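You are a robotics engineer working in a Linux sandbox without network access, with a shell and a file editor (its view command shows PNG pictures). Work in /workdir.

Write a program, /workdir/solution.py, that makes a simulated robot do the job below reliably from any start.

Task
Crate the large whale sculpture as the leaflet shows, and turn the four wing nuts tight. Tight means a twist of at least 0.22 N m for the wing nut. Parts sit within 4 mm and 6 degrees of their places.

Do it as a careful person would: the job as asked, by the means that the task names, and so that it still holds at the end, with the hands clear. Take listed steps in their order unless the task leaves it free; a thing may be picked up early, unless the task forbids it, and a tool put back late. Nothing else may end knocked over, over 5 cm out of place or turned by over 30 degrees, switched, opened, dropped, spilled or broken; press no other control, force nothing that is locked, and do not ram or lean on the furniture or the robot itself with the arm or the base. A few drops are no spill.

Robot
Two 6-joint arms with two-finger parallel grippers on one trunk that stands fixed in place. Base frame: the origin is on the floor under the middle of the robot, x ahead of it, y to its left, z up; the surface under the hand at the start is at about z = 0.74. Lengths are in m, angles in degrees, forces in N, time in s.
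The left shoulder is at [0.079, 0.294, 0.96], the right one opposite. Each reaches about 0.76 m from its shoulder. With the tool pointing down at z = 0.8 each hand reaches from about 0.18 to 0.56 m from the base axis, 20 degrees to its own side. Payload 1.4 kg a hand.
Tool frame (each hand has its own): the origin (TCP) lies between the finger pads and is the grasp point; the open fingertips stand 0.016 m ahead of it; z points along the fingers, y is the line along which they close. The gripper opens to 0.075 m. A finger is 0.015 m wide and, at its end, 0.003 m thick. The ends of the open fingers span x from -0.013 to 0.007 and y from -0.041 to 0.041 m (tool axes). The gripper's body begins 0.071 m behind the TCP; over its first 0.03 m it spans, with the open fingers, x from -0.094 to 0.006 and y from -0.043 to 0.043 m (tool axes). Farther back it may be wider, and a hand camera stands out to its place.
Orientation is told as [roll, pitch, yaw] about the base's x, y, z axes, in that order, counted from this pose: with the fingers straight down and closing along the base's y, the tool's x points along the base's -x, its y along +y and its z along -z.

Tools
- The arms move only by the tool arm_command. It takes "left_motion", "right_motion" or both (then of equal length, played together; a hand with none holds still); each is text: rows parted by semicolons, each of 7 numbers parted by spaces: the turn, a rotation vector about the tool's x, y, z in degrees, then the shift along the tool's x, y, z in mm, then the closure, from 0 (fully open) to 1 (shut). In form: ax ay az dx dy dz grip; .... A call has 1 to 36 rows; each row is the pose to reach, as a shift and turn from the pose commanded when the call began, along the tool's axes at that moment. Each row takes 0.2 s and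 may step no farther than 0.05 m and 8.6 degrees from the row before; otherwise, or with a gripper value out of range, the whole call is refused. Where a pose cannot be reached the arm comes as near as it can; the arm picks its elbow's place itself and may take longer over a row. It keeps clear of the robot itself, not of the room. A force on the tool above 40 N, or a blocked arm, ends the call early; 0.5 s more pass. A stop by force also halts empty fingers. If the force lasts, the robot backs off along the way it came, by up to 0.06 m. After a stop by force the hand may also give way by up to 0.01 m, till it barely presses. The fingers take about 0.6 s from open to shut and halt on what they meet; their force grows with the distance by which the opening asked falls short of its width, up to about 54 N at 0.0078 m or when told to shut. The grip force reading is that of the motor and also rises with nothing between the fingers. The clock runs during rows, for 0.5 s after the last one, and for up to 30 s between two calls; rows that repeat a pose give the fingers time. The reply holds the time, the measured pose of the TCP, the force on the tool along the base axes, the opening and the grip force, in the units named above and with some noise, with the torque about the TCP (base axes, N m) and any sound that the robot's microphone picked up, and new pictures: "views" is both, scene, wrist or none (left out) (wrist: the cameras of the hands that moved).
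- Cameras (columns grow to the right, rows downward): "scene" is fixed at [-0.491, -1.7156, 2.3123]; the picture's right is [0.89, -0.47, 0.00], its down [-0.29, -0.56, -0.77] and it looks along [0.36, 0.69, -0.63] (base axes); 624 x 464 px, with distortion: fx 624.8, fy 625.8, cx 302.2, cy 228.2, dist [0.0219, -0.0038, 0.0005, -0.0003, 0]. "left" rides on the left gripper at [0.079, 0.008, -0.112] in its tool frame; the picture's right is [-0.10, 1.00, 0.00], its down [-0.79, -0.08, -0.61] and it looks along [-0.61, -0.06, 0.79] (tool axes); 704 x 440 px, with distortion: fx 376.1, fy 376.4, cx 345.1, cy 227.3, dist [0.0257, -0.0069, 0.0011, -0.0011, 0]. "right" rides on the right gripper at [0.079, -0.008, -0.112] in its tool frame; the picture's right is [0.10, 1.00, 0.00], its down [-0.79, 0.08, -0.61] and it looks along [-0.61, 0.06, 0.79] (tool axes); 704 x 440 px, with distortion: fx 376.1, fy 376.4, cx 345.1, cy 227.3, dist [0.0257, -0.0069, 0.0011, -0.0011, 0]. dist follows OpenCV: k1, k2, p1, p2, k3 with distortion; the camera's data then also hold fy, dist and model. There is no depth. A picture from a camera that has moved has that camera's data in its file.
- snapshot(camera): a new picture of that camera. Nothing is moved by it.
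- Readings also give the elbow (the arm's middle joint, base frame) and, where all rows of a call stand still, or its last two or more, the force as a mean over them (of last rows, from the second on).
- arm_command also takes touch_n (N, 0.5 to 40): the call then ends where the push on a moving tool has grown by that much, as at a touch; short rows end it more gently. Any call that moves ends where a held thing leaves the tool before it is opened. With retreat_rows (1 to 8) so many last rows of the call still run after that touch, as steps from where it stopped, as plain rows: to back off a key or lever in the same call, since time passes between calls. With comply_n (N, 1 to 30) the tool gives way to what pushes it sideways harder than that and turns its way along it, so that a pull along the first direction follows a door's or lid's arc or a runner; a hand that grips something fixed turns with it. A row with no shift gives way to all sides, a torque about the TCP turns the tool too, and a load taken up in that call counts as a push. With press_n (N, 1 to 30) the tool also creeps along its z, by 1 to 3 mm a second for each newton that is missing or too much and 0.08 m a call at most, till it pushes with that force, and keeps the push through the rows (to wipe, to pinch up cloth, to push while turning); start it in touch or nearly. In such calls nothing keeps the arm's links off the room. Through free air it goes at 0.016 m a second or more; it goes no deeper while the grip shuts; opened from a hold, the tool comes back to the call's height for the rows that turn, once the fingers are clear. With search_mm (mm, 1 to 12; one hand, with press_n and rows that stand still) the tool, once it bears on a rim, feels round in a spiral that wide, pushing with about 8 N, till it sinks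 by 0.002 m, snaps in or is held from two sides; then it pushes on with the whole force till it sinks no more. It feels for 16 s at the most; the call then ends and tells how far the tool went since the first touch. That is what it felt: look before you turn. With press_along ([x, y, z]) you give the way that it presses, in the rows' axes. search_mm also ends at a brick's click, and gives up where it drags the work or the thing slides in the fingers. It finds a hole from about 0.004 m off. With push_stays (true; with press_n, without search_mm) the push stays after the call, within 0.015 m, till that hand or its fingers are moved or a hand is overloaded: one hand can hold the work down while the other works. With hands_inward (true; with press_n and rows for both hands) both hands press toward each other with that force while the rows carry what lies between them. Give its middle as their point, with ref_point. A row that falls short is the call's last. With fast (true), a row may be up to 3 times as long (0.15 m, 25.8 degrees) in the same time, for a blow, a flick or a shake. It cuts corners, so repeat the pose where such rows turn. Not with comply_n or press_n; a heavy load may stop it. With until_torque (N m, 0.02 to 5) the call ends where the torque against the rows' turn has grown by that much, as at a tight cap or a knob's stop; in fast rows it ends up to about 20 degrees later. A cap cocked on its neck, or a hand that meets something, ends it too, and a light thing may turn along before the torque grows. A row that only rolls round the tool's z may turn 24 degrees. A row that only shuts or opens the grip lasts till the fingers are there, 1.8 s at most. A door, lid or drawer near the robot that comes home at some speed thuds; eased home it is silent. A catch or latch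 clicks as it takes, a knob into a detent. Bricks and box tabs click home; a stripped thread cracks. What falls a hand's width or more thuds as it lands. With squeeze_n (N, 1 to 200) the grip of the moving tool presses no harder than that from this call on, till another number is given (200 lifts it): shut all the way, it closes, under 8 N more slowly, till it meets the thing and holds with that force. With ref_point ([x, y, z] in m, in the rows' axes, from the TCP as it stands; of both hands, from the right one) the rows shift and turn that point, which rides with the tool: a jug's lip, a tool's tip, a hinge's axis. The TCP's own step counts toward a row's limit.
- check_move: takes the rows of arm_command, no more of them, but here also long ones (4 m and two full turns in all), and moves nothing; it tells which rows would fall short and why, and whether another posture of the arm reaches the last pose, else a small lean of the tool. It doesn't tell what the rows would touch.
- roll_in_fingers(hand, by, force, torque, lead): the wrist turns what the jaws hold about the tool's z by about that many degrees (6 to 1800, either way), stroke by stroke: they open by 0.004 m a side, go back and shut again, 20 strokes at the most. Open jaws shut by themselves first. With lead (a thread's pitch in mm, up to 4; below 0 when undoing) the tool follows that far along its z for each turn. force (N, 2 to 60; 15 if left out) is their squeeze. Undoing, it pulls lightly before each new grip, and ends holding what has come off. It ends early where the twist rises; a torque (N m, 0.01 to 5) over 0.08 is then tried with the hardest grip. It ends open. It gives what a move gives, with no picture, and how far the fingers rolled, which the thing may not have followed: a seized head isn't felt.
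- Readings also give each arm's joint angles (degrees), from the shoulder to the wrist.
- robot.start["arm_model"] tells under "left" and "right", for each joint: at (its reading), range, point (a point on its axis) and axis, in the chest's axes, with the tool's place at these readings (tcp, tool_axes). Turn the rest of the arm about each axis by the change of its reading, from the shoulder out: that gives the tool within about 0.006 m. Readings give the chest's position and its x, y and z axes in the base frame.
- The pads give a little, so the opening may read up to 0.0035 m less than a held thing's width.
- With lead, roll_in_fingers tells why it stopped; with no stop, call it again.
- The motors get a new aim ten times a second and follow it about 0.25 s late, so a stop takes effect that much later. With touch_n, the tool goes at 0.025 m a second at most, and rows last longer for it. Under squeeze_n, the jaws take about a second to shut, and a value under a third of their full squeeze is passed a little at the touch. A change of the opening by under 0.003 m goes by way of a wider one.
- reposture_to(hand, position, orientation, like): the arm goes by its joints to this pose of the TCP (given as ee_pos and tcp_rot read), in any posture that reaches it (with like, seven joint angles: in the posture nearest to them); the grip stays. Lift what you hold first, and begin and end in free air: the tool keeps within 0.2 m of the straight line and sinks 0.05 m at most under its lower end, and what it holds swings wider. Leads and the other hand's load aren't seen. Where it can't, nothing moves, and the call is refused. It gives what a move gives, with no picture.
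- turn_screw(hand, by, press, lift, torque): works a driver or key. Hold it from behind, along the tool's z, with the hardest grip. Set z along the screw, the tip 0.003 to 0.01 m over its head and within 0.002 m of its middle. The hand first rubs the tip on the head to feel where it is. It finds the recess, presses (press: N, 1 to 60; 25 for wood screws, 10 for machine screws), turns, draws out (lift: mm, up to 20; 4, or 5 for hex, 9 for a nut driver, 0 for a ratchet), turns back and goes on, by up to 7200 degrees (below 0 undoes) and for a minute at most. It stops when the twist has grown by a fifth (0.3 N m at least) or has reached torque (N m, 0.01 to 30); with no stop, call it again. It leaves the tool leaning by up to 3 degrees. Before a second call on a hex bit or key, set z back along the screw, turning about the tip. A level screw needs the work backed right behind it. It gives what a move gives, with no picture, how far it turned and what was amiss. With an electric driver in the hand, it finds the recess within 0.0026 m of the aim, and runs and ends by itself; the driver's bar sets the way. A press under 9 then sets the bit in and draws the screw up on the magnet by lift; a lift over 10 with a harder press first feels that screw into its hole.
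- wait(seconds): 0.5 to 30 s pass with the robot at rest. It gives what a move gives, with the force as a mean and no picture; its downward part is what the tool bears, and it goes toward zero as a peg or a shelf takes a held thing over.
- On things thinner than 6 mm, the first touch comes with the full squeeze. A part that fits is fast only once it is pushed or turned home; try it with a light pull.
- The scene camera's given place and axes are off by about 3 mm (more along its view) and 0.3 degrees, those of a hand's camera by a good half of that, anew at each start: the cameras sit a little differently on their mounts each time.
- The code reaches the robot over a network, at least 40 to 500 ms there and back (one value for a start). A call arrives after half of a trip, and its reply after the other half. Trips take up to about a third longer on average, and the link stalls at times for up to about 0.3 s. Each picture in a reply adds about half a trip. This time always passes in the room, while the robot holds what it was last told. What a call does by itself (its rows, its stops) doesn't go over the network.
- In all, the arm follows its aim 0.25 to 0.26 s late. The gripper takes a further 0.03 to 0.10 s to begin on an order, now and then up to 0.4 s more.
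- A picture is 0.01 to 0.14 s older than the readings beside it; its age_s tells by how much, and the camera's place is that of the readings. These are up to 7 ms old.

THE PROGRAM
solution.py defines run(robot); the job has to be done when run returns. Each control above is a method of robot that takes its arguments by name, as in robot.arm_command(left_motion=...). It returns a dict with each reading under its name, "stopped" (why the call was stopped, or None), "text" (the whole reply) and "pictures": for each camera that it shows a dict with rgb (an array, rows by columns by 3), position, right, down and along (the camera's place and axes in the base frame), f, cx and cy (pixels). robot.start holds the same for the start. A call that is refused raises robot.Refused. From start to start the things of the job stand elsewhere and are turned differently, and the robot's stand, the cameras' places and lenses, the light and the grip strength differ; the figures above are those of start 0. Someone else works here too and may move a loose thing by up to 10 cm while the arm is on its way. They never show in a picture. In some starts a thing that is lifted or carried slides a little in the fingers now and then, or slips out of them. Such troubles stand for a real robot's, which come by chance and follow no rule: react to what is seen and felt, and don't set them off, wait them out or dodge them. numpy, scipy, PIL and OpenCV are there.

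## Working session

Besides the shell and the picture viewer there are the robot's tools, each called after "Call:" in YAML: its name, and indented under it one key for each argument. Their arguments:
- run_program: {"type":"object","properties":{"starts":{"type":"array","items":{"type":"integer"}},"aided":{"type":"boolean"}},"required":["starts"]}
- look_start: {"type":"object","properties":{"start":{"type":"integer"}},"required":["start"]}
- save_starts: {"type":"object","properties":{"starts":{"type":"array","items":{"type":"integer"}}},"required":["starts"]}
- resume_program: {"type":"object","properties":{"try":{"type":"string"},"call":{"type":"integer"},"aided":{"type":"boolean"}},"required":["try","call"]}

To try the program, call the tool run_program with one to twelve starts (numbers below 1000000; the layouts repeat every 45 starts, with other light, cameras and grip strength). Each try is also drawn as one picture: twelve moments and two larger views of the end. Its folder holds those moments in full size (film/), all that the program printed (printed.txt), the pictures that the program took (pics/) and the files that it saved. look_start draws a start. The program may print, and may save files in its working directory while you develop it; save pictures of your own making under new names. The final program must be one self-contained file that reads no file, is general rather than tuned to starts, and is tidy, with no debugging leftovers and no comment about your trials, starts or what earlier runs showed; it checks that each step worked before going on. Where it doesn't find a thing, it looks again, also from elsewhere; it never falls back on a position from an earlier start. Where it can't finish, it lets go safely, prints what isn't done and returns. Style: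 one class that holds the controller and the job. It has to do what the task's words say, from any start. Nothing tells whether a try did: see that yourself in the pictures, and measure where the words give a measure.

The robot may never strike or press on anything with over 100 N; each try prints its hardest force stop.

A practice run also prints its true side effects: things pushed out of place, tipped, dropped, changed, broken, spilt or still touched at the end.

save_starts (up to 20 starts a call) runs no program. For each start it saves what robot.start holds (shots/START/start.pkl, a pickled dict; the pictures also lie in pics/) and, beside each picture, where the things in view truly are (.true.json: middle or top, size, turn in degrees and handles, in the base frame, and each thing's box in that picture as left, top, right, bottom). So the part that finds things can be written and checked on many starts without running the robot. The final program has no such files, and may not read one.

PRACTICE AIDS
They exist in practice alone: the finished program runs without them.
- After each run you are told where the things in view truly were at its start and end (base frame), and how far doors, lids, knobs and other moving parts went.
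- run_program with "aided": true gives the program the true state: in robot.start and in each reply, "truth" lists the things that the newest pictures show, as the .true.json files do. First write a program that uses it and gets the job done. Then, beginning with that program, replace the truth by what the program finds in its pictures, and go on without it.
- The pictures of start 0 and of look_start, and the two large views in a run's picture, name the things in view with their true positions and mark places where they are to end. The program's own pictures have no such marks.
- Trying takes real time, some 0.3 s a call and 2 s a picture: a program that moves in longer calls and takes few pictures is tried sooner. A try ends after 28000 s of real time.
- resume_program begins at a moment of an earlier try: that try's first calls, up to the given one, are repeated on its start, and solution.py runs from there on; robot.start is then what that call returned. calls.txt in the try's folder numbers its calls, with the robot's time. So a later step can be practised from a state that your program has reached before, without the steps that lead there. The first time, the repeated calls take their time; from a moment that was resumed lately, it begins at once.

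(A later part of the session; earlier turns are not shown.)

View /workdir/tmp/a.png

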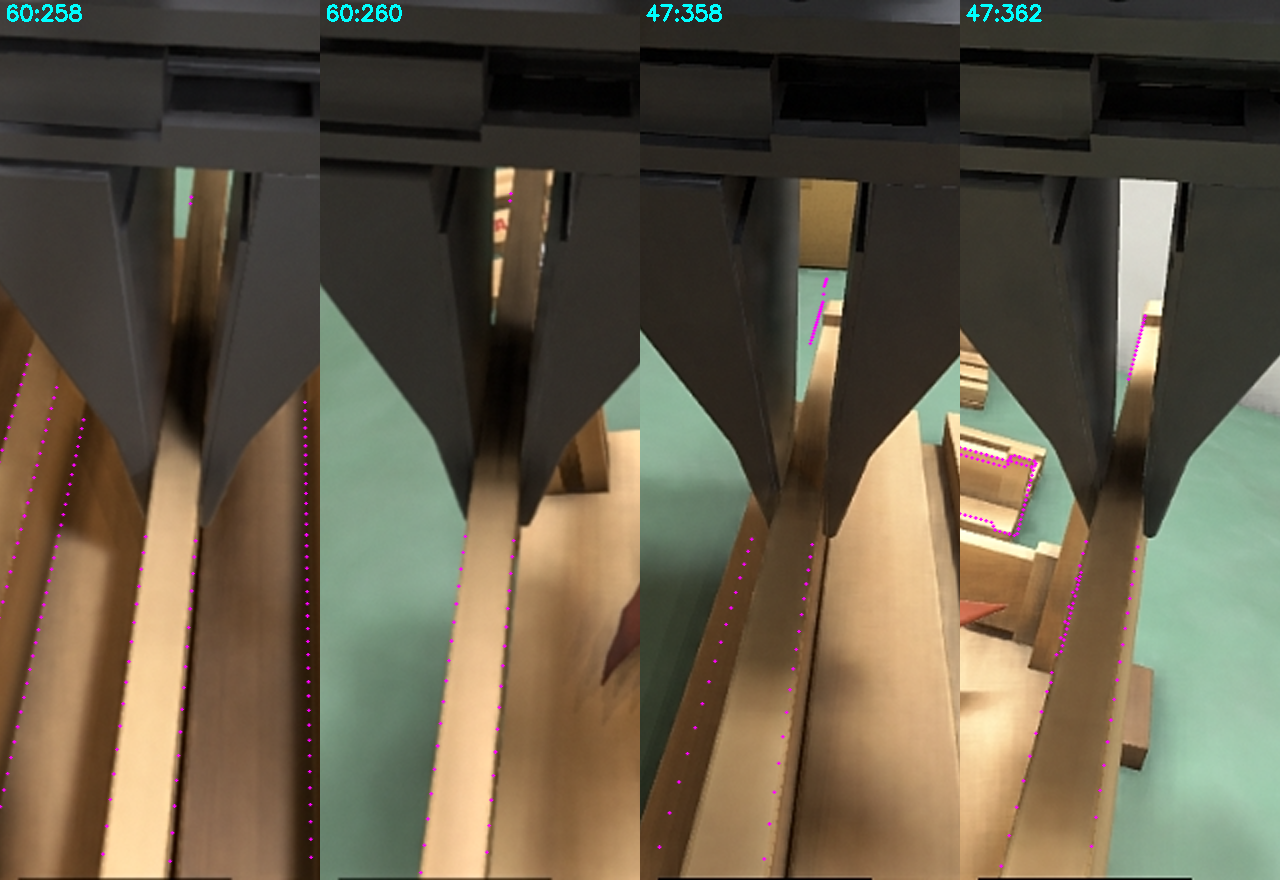

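```bash
cd /workdir && ls && wc -l src/*.py && cat src/a_head.py src/b_geom.py src/c_shape.py src/d_parts.py
```

```text
__pycache__
ba.py
build.py
calfit.py
dev.py
ed.py
explib.py
harness.py
kin.py
old
pics
replay.py
runs
shots
show.py
sim.py
simall.sh
solution.py
src
src_v031
start0
t_a.py
t_aim.py
t_b.py
t_c.py
t_conf.py
t_d.py
t_d2.py
t_edge.py
t_err.py
t_f.py
t_far.py
t_fr.py
t_fr2.py
t_hy.py
t_hy2.py
t_hy3.py
t_l.py
t_log.py
t_m.py
t_mini.py
t_mos.py
t_n.py
t_n2.py
t_nut.py
t_q.py
t_r.py
t_s.py
t_short.py
t_st.py
t_st2.py
t_sum.py
t_sync.py
t_top.py
t_truth.py
t_w.py
t_w2.py
t_why.py
t_why2.py
t_x.py
t_y.py
t_z.py
tmp
tools_lay.py
tools_sheet.py
tr.sh
zoom.py
    19 src/a_head.py
   104 src/b_geom.py
   149 src/c_shape.py
   219 src/d_parts.py
   173 src/e_view.py
   171 src/f_arm.py
   742 src/g_job.py
   263 src/h_plan.py
   375 src/i_carry.py
   112 src/j_nuts.py
    91 src/k_run.py
  2418 total
"""Crates the large whale sculpture: cradles, whale, posts, two rounds of slats, lid and four wing nuts.

All poses are 4 x 4 matrices in the crate's frame, whose origin is the middle of the base's top face. The arms' readings
are some degrees off, so one Kalman filter estimates their errors together with the poses of the things, from the edges
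of each thing's model fitted to the hand cameras' pictures.
"""
from types import SimpleNamespace as Record

import cv2
import numpy as np
from scipy.optimize import linear_sum_assignment
from scipy.spatial import ConvexHull
from scipy.spatial.distance import cdist
from scipy.spatial.transform import Rotation

MM = 0.001
DEG = np.pi / 180
EX, EY, EZ = np.eye(3)
CUBE = np.array([(x, y, z) for x in (-1, 1) for y in (-1, 1) for z in (-1, 1)])


# ---------------------------------------------------------------- rigid poses

def among(item, items):
    return any(item is other for other in items)


def unit(v):
    v = np.asarray(v, float)
    return v / np.maximum(np.linalg.norm(v, axis=-1, keepdims=True), 1e-12)


def norm(v):
    return np.linalg.norm(v, axis=-1)


def wrap(angle, period=2 * np.pi):
    return (angle + period / 2) % period - period / 2


def turn(vector):
    vector = np.asarray(vector, float)
    return cv2.Rodrigues(vector)[0] if vector.ndim == 1 else Rotation.from_rotvec(vector).as_matrix()


def rotvec(R):
    return Rotation.from_matrix(R).as_rotvec()


def pose(p=(0, 0, 0), R=np.eye(3)):
    p = np.asarray(p, float)
    T = np.zeros(np.broadcast_shapes(p.shape[:-1], R.shape[:-2]) + (4, 4))
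    T[..., :3, :3], T[..., :3, 3], T[..., 3, 3] = R, p, 1
    return T


def flat(x, y, z, yaw=0.0):
    """An upright pose from millimetres and degrees."""
    return pose(np.array([x, y, z]) * MM, turn(EZ * yaw * DEG))


def inv(T):
    R = np.swapaxes(T[..., :3, :3], -1, -2)
    return pose(-(R @ T[..., :3, 3:])[..., 0], R)


def apply(T, points):
    points = np.asarray(points, float)
    if points.ndim == 1:
        return T[..., :3, :3] @ points + T[..., :3, 3]
    return points @ np.swapaxes(T[..., :3, :3], -1, -2) + T[..., None, :3, 3]


def shifted(T, d):
    return pose(T[..., :3, 3] + d, T[..., :3, :3])


def swung(T, vector, point):
    """T turned by a rotation vector about a point."""
    return pose(point, turn(vector)) @ shifted(T, -np.asarray(point))


def nudge(T, d):
    """T moved by d = (shift, rotation vector) in its own axes."""
    return T @ pose(d[..., :3], turn(d[..., 3:]))


def offset(A, B):
    """The d for which nudge(A, d) is B."""
    D = inv(A) @ B
    return np.concatenate([D[..., :3, 3], rotvec(D[..., :3, :3])], -1)


def adjoint(T):
    """Takes a small nudge in the axes of T to the same motion in the axes that T is given in."""
    A = np.zeros((6, 6))
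    A[:3, :3] = A[3:, 3:] = T[:3, :3]
    A[:3, 3:] = np.cross(T[:3, 3], T[:3, :3].T).T
    return A


def yaw_of(T):
    return np.arctan2(T[..., 1, 0], T[..., 0, 0])


def spread(shift_mm, turn_deg, axes=np.eye(3)):
    """Covariance of a nudge from its standard deviations along the columns of axes."""
    A = np.kron(np.eye(2), axes) * np.r_[np.ones(3) * shift_mm * MM, np.ones(3) * turn_deg * DEG]
    return A @ A.T


def grid(area, pitch, level):
    """Points on a level that fill the area between two corners."""
    return np.stack(np.meshgrid(*[np.arange(a, b, pitch) for a, b in np.transpose(area)], [level]), -1).reshape(-1, 3)


def varied(poses, costs, count):
    """The indices of the cheapest poses that differ well from one another."""
    costs, chosen = costs.copy(), []
    while len(chosen) < count and np.isfinite(costs.min()):
        chosen.append(costs.argmin())
        costs[norm(offset(poses[chosen[-1]], poses) / np.repeat([0.02, 14 * DEG], 3)) < 1] = np.inf
    return chosen


# ---------------------------------------------------------------- shapes: edges to see and convex solids to avoid

def rectangle(w, h, x=0.0, y=0.0):
    return np.array([(-w, -h), (w, -h), (w, h), (-w, h)]) / 2 + (x, y)


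def circle(radius, x=0.0, y=0.0, n=12):
    a = np.arange(n) * 2 * np.pi / n
    return np.c_[np.cos(a), np.sin(a)] * radius * (1 + 0.66 * (1 / np.cos(np.pi / n) - 1)) + (x, y)


def edge(a, b, n1, n2):
    """A straight edge, in millimetres, between faces with the normals n1 and n2."""
    return [("edge", np.array([a, b, unit(n1), unit(n2)], float))]


def rim(outline, z, up=1, hollow=False):
    """The edges round a level face, or round a hole in it; the outline runs anticlockwise."""
    return [piece for a, b in zip(outline, np.roll(outline, -1, 0))
            for piece in edge((*a, z), (*b, z), EZ * up, EZ * up if hollow else (b[1] - a[1], a[0] - b[0], 0))]


def prism(outline, z0, z1, bevel=0.0):
    outline = np.asarray(outline, float)
    along = unit(np.roll(outline, -1, 0) - outline)
    sides = np.c_[along[:, 1], -along[:, 0], np.zeros(len(along))]
    pieces = rim(outline, z0 + bevel, -1) + rim(outline, z1 - bevel)
    for k, p in enumerate(outline):
        if np.cross(sides[k - 1], sides[k])[2] > 0.55:
            pieces += edge((*p, z0 + 1), (*p, z1 - 1), sides[k - 1], sides[k])
    return pieces


def pocket(outline, depth):
    floor = []
    for a, b in zip(outline, np.roll(outline, -1, 0)):
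        wall = unit([a[1] - b[1], b[0] - a[0], 0]) - 0.45 * EZ
        floor += edge((*a, -depth), (*b, -depth), wall, wall)
    return rim(outline, 0, hollow=True) + floor


def tube(*stations):
    """A round body through stations (x, y, z, radius); its outline depends on the view."""
    return [("tube", np.array([a, b], float)) for a, b in zip(stations, stations[1:])]


def solid(corners):
    return [("solid", np.array(corners, float))]


def block(outline, z0, z1):
    return solid([(*p, z) for p in outline for z in (z0, z1)])


def moved(pieces, T):
    result = []
    for kind, data in pieces:
        data, places = data.copy(), 2 if kind == "edge" else len(data)
        data[:, :3] = data[:, :3] @ T[:3, :3].T
        data[:places, :3] += T[:3, 3] / MM
        result.append((kind, data))
    return result


def stood_up(pieces):
    """Pieces drawn in the xy plane, turned into the xz plane."""
    return moved(pieces, pose(R=turn(EX * np.pi / 2)))


def make_shape(pieces, pitch, wide=1.0):
    """Samples the pieces every pitch millimetres into arrays in metres; its tubes are so much wider along y."""
    edges, tubes, planes, corners = [np.zeros((0, 12))], [np.zeros((0, 9))], [], []
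    for kind, data in pieces:
        if kind == "solid":
            planes.append(np.unique(ConvexHull(data * MM).equations.round(6), axis=0))
            corners.append(data * MM)
            continue
        step = data[1] - data[0]
        n = max(1, round(norm(step) / pitch))
        line = (data[0] + np.outer((np.arange(n) + 0.5) / n, step)) * MM
        if kind == "edge":
            edges.append(np.c_[line, np.tile(np.r_[unit(step), data[2], data[3]], (n, 1))])
        else:
            tubes += [np.c_[line, np.tile(np.r_[unit(step[:3]), step[3] / norm(step[:3]), side], (n, 1))]
                      for side in (1, -1)]
    most = max(len(p) for p in planes)
    low, high = np.vstack(corners).min(0), np.vstack(corners).max(0)
    shape = Record(edges=np.vstack(edges), tubes=np.vstack(tubes), corners=corners, middle=(low + high) / 2,
                   half=(high - low) / 2, pitch=pitch, stretch=np.array([1, wide, 1]),
                   planes=np.array([p[np.arange(most) % len(p)] for p in planes]))
    trial = np.random.default_rng(0).uniform(low, high, (1500, 3))
    shape.core = trial[distance(shape, trial) < -1.2 * MM][:24]
    return shape


def outline(shape, eye, every=1):
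    """Points and tangents of the shape's edges, and which of them face each eye; all in the shape's frame."""
    E, U, eye = shape.edges[::every], shape.tubes[::every | 1], eye[..., None, :]
    ray = unit(eye - E[:, :3])
    facing = np.maximum((ray * E[:, 6:9]).sum(-1), (ray * E[:, 9:12]).sum(-1)) > 0.08
    points, tangents = np.broadcast_to(E[:, :3], ray.shape), np.broadcast_to(E[:, 3:6], ray.shape)
    if not len(U):
        return points, tangents, facing
    ray = unit(eye / shape.stretch - U[:, :3])
    across = U[:, 4:7] - ray * (ray * U[:, 4:7]).sum(-1, keepdims=True)
    lean = np.clip(U[:, 7] / np.maximum(norm(across), 0.02), -1, 1)[..., None]
    normal = U[:, 8:] * np.sqrt(1 - lean ** 2) * np.cross(ray, unit(across)) - lean * unit(across)
    return (np.concatenate([points, (U[:, :3] + U[:, 3:4] * normal) * shape.stretch], -2),
            np.concatenate([tangents, np.cross(ray, normal) * shape.stretch], -2),
            np.concatenate([facing, np.abs(lean[..., 0]) < 1], -1))


def distance(shape, points):
    """A lower bound of each point's distance from the shape, below zero inside it."""
    planes = shape.planes.reshape(-1, 4).astype(np.float32)
    heights = planes[:, :3] @ points.reshape(-1, 3).T.astype(np.float32) + planes[:, 3:]
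    return heights.reshape(*shape.planes.shape[:2], -1).max(1).min(0).reshape(points.shape[:-1])


def gaps_to(scenery, middles, radii, most):
    """The gap, up to most, between each ball and the nearest of some [(shape, pose)]."""
    points, radii = np.ascontiguousarray(middles.reshape(-1, 3).T), np.broadcast_to(radii, middles.shape[:-1]).ravel()
    gaps, low, high = np.full(len(radii), most), (points - radii).min(1), (points + radii).max(1)
    for shape, T in scenery:
        middle, half = apply(T, shape.middle), np.abs(T[:3, :3]) @ shape.half + most
        if (middle + half > low).all() and (middle - half < high).all():
            local = T[:3, :3].T @ (points - middle[:, None])
            near = np.flatnonzero((np.abs(local) - shape.half[:, None]).max(0) - radii < gaps)
            if len(near):
                gaps[near] = np.minimum(gaps[near], distance(shape, local[:, near].T + shape.middle) - radii[near])
    return gaps.reshape(middles.shape[:-1])


def hidden(shape, eye, points):
    """Which points lie behind the shape; all in the shape's frame."""
    length = norm(points - eye)
    rays = (points - eye) / length[:, None]
    depth, radius = rays @ (shape.middle - eye), norm(shape.half)
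    near = np.flatnonzero((np.sum((shape.middle - eye) ** 2) - depth ** 2 < radius ** 2) & (depth - radius < length))
    result = np.zeros(len(points), bool)
    if len(near):
        slope = np.tensordot(rays[near], shape.planes[..., :3], (1, 2)) + 1e-12
        t = -(shape.planes[..., :3] @ eye + shape.planes[..., 3] + 0.4 * MM) / slope
        enter = np.maximum(np.where(slope < 0, t, -np.inf).max(2), 0)
        leave = np.minimum(np.where(slope > 0, t, np.inf).min(2), length[near, None])
        result[near] = (enter < leave).any(1)
    return result


# ---------------------------------------------------------------- the kit (millimetres)

TABLE = -25.7
RODS = [(x, y) for x in (63, -63) for y in (118, -118)]
ROD_TOP = 111.5
SLOTS = (22.0, -64.0)
SUNK = -4.8                 # the floor of the slots and sockets
POST_TOP = SUNK + 95
LID_TOP = POST_TOP + 9.5
RACK_FLOOR = 6.0
NUT_TRAVEL = (106.9, 100.7)  # the height of a nut's foot where the thread starts, and on the lid
PITCH = 1.0


def base_shape():
    """The plate with its sockets, slots and rods, and the four corner stops round it."""
    plate = rectangle(168, 278)
    pieces = prism(plate, -11, 0) + block(plate, TABLE, SUNK)
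    top = [(-29.5, 29.5, 30.6, 139), (-29.5, 29.5, -55.4, 13.4), (-29.5, 29.5, -139, -72.6)]
    for s in (1, -1):
        top += [(29.5 * s, 48.4 * s, -139, 139), (29.5 * s, 84 * s, -103.4, 103.4), (77.6 * s, 84 * s, -139, 139),
                (-84, 84, 132.6 * s, 139 * s)]
    for x0, x1, y0, y1 in top:
        pieces += block([(x, y) for x in (x0, x1) for y in (y0, y1)], -11, 0)
    for x, y in RODS:
        pieces += pocket(rectangle(29.2, 29.2, x, y), -SUNK) + block(circle(2.7, x, y, 6), SUNK, ROD_TOP)
        pieces += tube((x, y, 0, 2.8), (x, y, 85, 2.8)) + tube((x, y, 88, 2.95), (x, y, 109, 2.95))
        pieces += rim(circle(2.2, x, y, 6), ROD_TOP, hollow=True)
        pieces += block(rectangle(43, 50, 81.5 * np.sign(x), 120 * np.sign(y)), TABLE, -14)
    for y in SLOTS:
        pieces += pocket(rectangle(59, 17.2, 0, y), -SUNK)
    return make_shape(pieces, 3.5)


def post_shape():
    """Its grooves face +x and +y."""
    a, g, d = 14, 4.5, 7.5
    section = [(-a, -a), (a, -a), (a, -g), (d, -g), (d, g), (a, g), (a, a), (g, a), (g, d), (-g, d), (-g, a), (-a, a)]
    pieces = prism(section, 0, 95, 1.0) + rim(circle(3.5), 95, 1, True) + rim(circle(3.5), 0, -1, True)
    for x0, y0, x1, y1 in ((-a, -a, d, d), (0, -a, a, -g), (-a, 0, -g, a), (g, g, a, a)):
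        pieces += block([(x0, y0), (x1, y0), (x1, y1), (x0, y1)], 0.5, 94.5)
    return make_shape(pieces, 2.5)


def cradle_shape():
    half = [(28.7, 0.3), (28.7, 35.3), (22.6, 35.3), (4.5, 20.8)]
    pieces = prism(half + [(-x, z) for x, z in half[::-1]], -7.8, 7.8) + block(rectangle(58, 21, 0, 10.5), -8, 8)
    for s in (1, -1):
        pieces += block([(4.5 * s, 0), (29 * s, 0), (29 * s, 35.5), (22.6 * s, 35.5), (4.5 * s, 21)], -8, 8)
    return make_shape(stood_up(pieces), 2.0)


def slat_pieces(length):
    a, e = length / 2, length / 2 - 13.8
    half = [(e, 4.5), (e, 0.3), (a, 0.3), (a, 43.7), (e, 43.7), (e, 39.5)]
    pieces = prism(half + [(-x, z) for x, z in half[::-1]], -4, 4) + block(rectangle(length, 35, 0, 22), -4, 4)
    for s in (1, -1):
        pieces += block(rectangle(a - e, 44, s * (a + e) / 2, 22), -4, 4)
    return stood_up(pieces)


def rack_places():
    return [flat(0, 34 * (k - 1.5), RACK_FLOOR) for k in range(4)]


def rack_shape(length, filled):
    pieces = prism(rectangle(length, 136), 0, 16.5) + block(rectangle(length, 136), 0, 16.2)
    for place in rack_places() if filled else ():
        pieces += moved(slat_pieces(length), place)
    return make_shape(pieces, 4.0)


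def lid_shape():
    top, bar = LID_TOP - POST_TOP, rectangle(21.2, 130)
    pieces = prism(rectangle(272, 162), 0, top) + prism(bar, top, 30.5) + block(bar, top, 31)
    pieces += block(rectangle(272, 40), 0, top)
    for s in (1, -1):
        pieces += rim(rectangle(192, 21, 0, 30.5 * s), top, hollow=True)
        pieces += block(rectangle(272, 40, 0, 61 * s), 0, top) + block(rectangle(40, 162, 116 * s), 0, top)
        for r in (1, -1):
            pieces += rim(circle(3.85, 118 * s, 63 * r, 8), top, hollow=True)
    return make_shape(pieces, 4.0)


def nut_shape():
    wing = np.array([(7.6, 2.5), (13.2, 4.8), (17.8, 11), (17.5, 16.3), (14.6, 18.3), (9.3, 16.1), (6.5, 9)])
    pieces = tube((0, 0, 0.5, 7.9), (0, 0, 8.3, 7.8)) + block(circle(7.7, n=10), 0, 8.8) + rim(circle(3.4), 8.8, hollow=True)
    pieces += rim(circle(7.7, n=16), 8.8) + rim(circle(7.8, n=16), 0, -1) + rim(circle(3.4), 0, -1, True)
    for yaw in (0, 180):
        pieces += moved(stood_up(prism(wing, -1.7, 1.7) + block(wing, -1.8, 1.8)), flat(0, 0, 0, yaw))
    return make_shape(pieces, 1.5)


def whale_shape():
    """Its head points along +x."""
    wide = 1.11
    body = [(-54, 28.8, 3.5), (-44, 24.6, 5.5), (-32, 21.2, 8.5), (-18, 20, 12.2), (0, 20.6, 16.8), (20, 20.1, 19.7),
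            (40, 20.2, 19.9), (54, 19, 18.9), (66, 17.7, 14.4), (74, 17.6, 10), (79, 18, 5.8)]
    fins = [[(50.7, 23, 12.1), (43.9, 35.6, 8.2), (33.6, 42.8, 6), (9.2, 51.2, 2.3), (20.2, 36.2, 4.2), (30.5, 22, 12.7)],
            [(-51.8, 5, 28.1), (-62.5, 22.2, 30.3), (-80.6, 38, 33.2), (-76.3, 18.8, 31.7), (-70.5, 0, 31.6)]]
    pieces = tube(*[(x, 0, z, r) for x, z, r in body])
    rings = [[(x, y * wide, z + up) for y, up in circle(0.95 * r, n=10)] for x, z, r in [*body[::2], (83, 18, 2)]]
    for a, b in zip(rings, rings[1:]):
        pieces += solid(a + b)
    for fin in fins:
        for s in (1, -1):
            points = np.array(fin, float) * (1, s, 1)
            pieces += [piece for a, b in zip(points, points[1:]) for piece in edge(a, b, EZ, -EZ)]
            pieces += solid(np.vstack([points + 0.3 * EZ, points - 0.3 * EZ]))
    return make_shape(pieces, 3.0, wide)


def hold(point, axis, width, cost, depth=5.0, rough=False):
    """A way to pinch a part: the point lies between the pads, depth ahead of the TCP, and the fingers close along axis.
    A rough hold will do for fetching the part but not for fitting it."""
    return Record(point=np.array(point, float), axis=unit(axis), width=width, cost=cost, rough=rough,
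                  pad=np.array([depth / 4 - 4, 0, depth]))


def make_part(name, shape, colour, holds=(), twins=(), lying=(), period=180, guises=(0,), skews=(), weight=0.0,
              snug=(0.7, 0.7, 0.6, 1.2, 1.2, 1.2)):
    """twins: axes of half turns that leave it the same; lying: turns that bring it to its other ways of resting;
    guises: yaws at which it looks much the same; skews: turns that the closing fingers may give it;
    snug: how near to its seat it comes to rest, in millimetres and degrees."""
    corners = np.vstack(shape.corners)
    rests = [pose()] + [pose(-np.r_[(R @ shape.middle)[:2], (corners @ R.T)[:, 2].min()], R)
                        for R in (turn(np.array(v) * DEG) for v in lying)]
    grasps = []
    for h in holds:
        middles, radii = spread_hand(hand_balls(0), (h.width + 3) * MM)
        for y in (h.axis, -h.axis):
            z = turn(np.outer(np.arange(0, 360, 6) * DEG, y)) @ unit(np.cross(y, np.cross(y, EZ if abs(y[2]) < 0.9 else EY)))
            R = np.stack([np.cross(y, z), np.broadcast_to(y, z.shape), z], -1)
            G = pose((h.point - R @ h.pad) * MM, R)
            clear = (distance(shape, apply(G, middles)) > radii).all(1)
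            grasps += [(T, h.point * MM, h.width * MM, h.cost, h.rough) for T in G[clear]]
    grasps, pinches, widths, costs, rough = map(np.array, zip(*grasps)) if grasps else [()] * 5
    return Record(name=name, shape=shape, colour=colour, rests=rests, period=period * DEG, weight=weight,
                  twins=[pose()] + [swung(pose(), unit(axis) * np.pi, shape.middle) for axis in twins],
                  guises=[flat(0, 0, 0, yaw) for yaw in guises], grasps=grasps, pinches=pinches, widths=widths, costs=costs,
                  rough=rough, snug=np.array(snug), skews=[np.zeros(3)] + [np.array(skew) * sign * DEG for skew in skews for sign in (1, -1)])


def make_kit():
    kit = Record(base=make_part("base", base_shape(), "wood"))
    kit.cradle = make_part(
        "cradle", cradle_shape(), "grey", twins=[EZ], lying=[(90, 0, 0), (0, 90, 0), (180, 0, 0)],
        skews=[EZ * 12, EZ * 24, EZ * 36, EZ * 48, EX * 15, EX * 30, (20, 0, 20), (20, 0, -20), (15, 0, 36), (15, 0, -36)],
        holds=[hold((0, 0, 14), EY, 16, 0), *[hold((x, 0, 22), EY, 16, 0.4) for x in (17, -17)],
               hold((0, 0, 24), EX, 58, 0.5, rough=True), hold((0, 0, 29), EX, 58, 2, 11, True),
               *[hold((x, 0, 28), EY, 16, 1, 11, True) for x in (24, -24)]])
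    kit.whale = make_part(
        "whale", whale_shape(), "red", period=360, weight=1.0, skews=[EZ * 12, EZ * 24], snug=(1.5, 1, 1, 3, 3, 1.5),
        holds=[*[hold((x, 0, 23), turn(EX * roll) @ EY, 44, abs(x - 24) / 20 + 4 * abs(roll))
                 for x in (14, 24, 34) for roll in (0, 0.2, -0.2, 0.4, -0.4)],
               *[hold((-26, 0, 21), turn(EX * roll) @ EY, 25, 3, 8, True) for roll in (0, 0.4, -0.4, 0.6, -0.6, 0.8, -0.8)]])
    kit.post = make_part(
        "post", post_shape(), "wood", period=360, guises=(0, 90, 180, 270), twins=[(1, 1, 0)], lying=[(90, 0, 0)], weight=0.4,
        skews=[EZ * 12, EZ * 24, EX * 15, EY * 15],
        holds=[hold((0, 0, z), axis, 28, abs(z - 47.5) / 80 + (depth > 5), depth) for axis in (EX, EY)
               for z, depth in ((7, 10), (12, 5), (30, 5), (47.5, 5), (65, 5), (83, 5), (88, 10))])
    kit.racks = {}
    for name, length, along in (("long", 220, (0, 25, -25, 50, -50, 70, -70)), ("short", 110, (0, 14, -14, 28, -28))):
        setattr(kit, name, make_part(
            name + " slat", make_shape(slat_pieces(length), 3.0), "wood", twins=[EZ, EX, EY], lying=[(90, 0, 0)],
            weight=length / 500, snug=(0.7, 0.7, 0.6, 1.5, 0.4, 0.4),
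            holds=[*[hold((x, 0, z), EY, 8, (x / 40) ** 2, 6) for x in along for z in (30, 14)],
                   *[hold((x, 0, 22), EZ, 35, 1, 13, True) for x in along[:5]]]))
        kit.racks[name] = [make_part(name + " rack", rack_shape(length, filled), "wood") for filled in (True, False)]
    kit.lid = make_part(
        "lid", lid_shape(), "wood", twins=[EZ], weight=2.0, skews=[EY * 6, EY * 12], snug=(0.7, 0.7, 0.6, 0.3, 0.3, 0.4),
        holds=[hold((0, y, z), EX, 21, abs(y) / 10 + (z - 23) / 6) for y in (0, 12, -12) for z in (23, 26)])
    kit.nut = make_part(
        "nut", nut_shape(), "grey", twins=[EZ], skews=[EZ * 15, EZ * 30], snug=(0.6, 0.6, 1, 2, 2, 10),
        holds=[hold((0, 0, 6), EY, 16, 0, 11.5), hold((0, 0, 13), EX, 35.6, 1, 9),
               *[hold((x, 0, 13), EY, 3.6, 2, 12, True) for x in (13.5, -13.5)]])
    return kit


def make_steps(kit):
    """The leaflet's steps, each a list of seats. rise: how far above its seat a part meets the crate;
    releases: from how far above its seat, and at what lean, the part may be left to slide home."""
    def seat(part, x, y, z, yaw, mouth, releases=((0, 0),)):
        return Record(part=part, T=flat(x, y, z, yaw), rise=(mouth - z) * MM, releases=np.array(releases) * (MM, DEG),
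                      slant=(8 if part is kit.whale else 5.5) * DEG, thing=None, done=False, foreseen=False)

    def slats(z):
        most = POST_TOP - 15 - z
        releases = [(drop, 0) for drop in np.linspace(0, most, 3 if z else 5)]
        releases += [(most + more, lean * s) for more, lean in ((0, 3.5), (3, 5.5)) for s in (1, -1)]
        return ([seat(kit.long, x, 0, z, 90, POST_TOP, releases) for x in (63, -63)]
                + [seat(kit.short, 0, y, z, 0, POST_TOP, releases) for y in (118, -118)])

    return {"cradles": [seat(kit.cradle, 0, y, SUNK, 0, 0) for y in SLOTS],
            "whale": [seat(kit.whale, 0, 0, 15, -90, 32)],
            "posts": [seat(kit.post, x, y, SUNK, yaw, ROD_TOP) for (x, y), yaw in zip(RODS, (180, 90, 270, 0))],
            "lower slats": slats(0), "upper slats": slats(44),
            "lid": [seat(kit.lid, 0, 0, POST_TOP, 90, ROD_TOP)],
            "wing nuts": [seat(kit.nut, x, y, NUT_TRAVEL[0], 0, ROD_TOP) for x, y in RODS]}


def stand_shape():
    """The robot's own platform, the arms' feet and the mast, in the robot's frame."""
    pieces = block(rectangle(300, 846, 13), 785, 878) + block(circle(60, -60, n=6), 878, 1600)
    for y in (300, -300):
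        pieces += block(circle(70, 55, y, 8), 878, 1020)
    return make_shape(pieces, 10.0)


def room_shape():
    """What stands round the work: the wall on the left and the leaflet with the box beside it."""
    leaflet = solid([(x, y, z) for y in (-260, 270) for x, z in ((252, TABLE), (397, 235), (480, TABLE))])
    return make_shape(leaflet + block(rectangle(1500, 100, 0, 650), -300, 900)
                      + block(rectangle(200, 340, 420, 430), TABLE, 90), 10.0)


PLATE_POINTS = np.array([(x, y, 0) for x in (-70, -25, 25, 70) for y in (-125, -80, -25, 45, 90, 125)]) * MM
```

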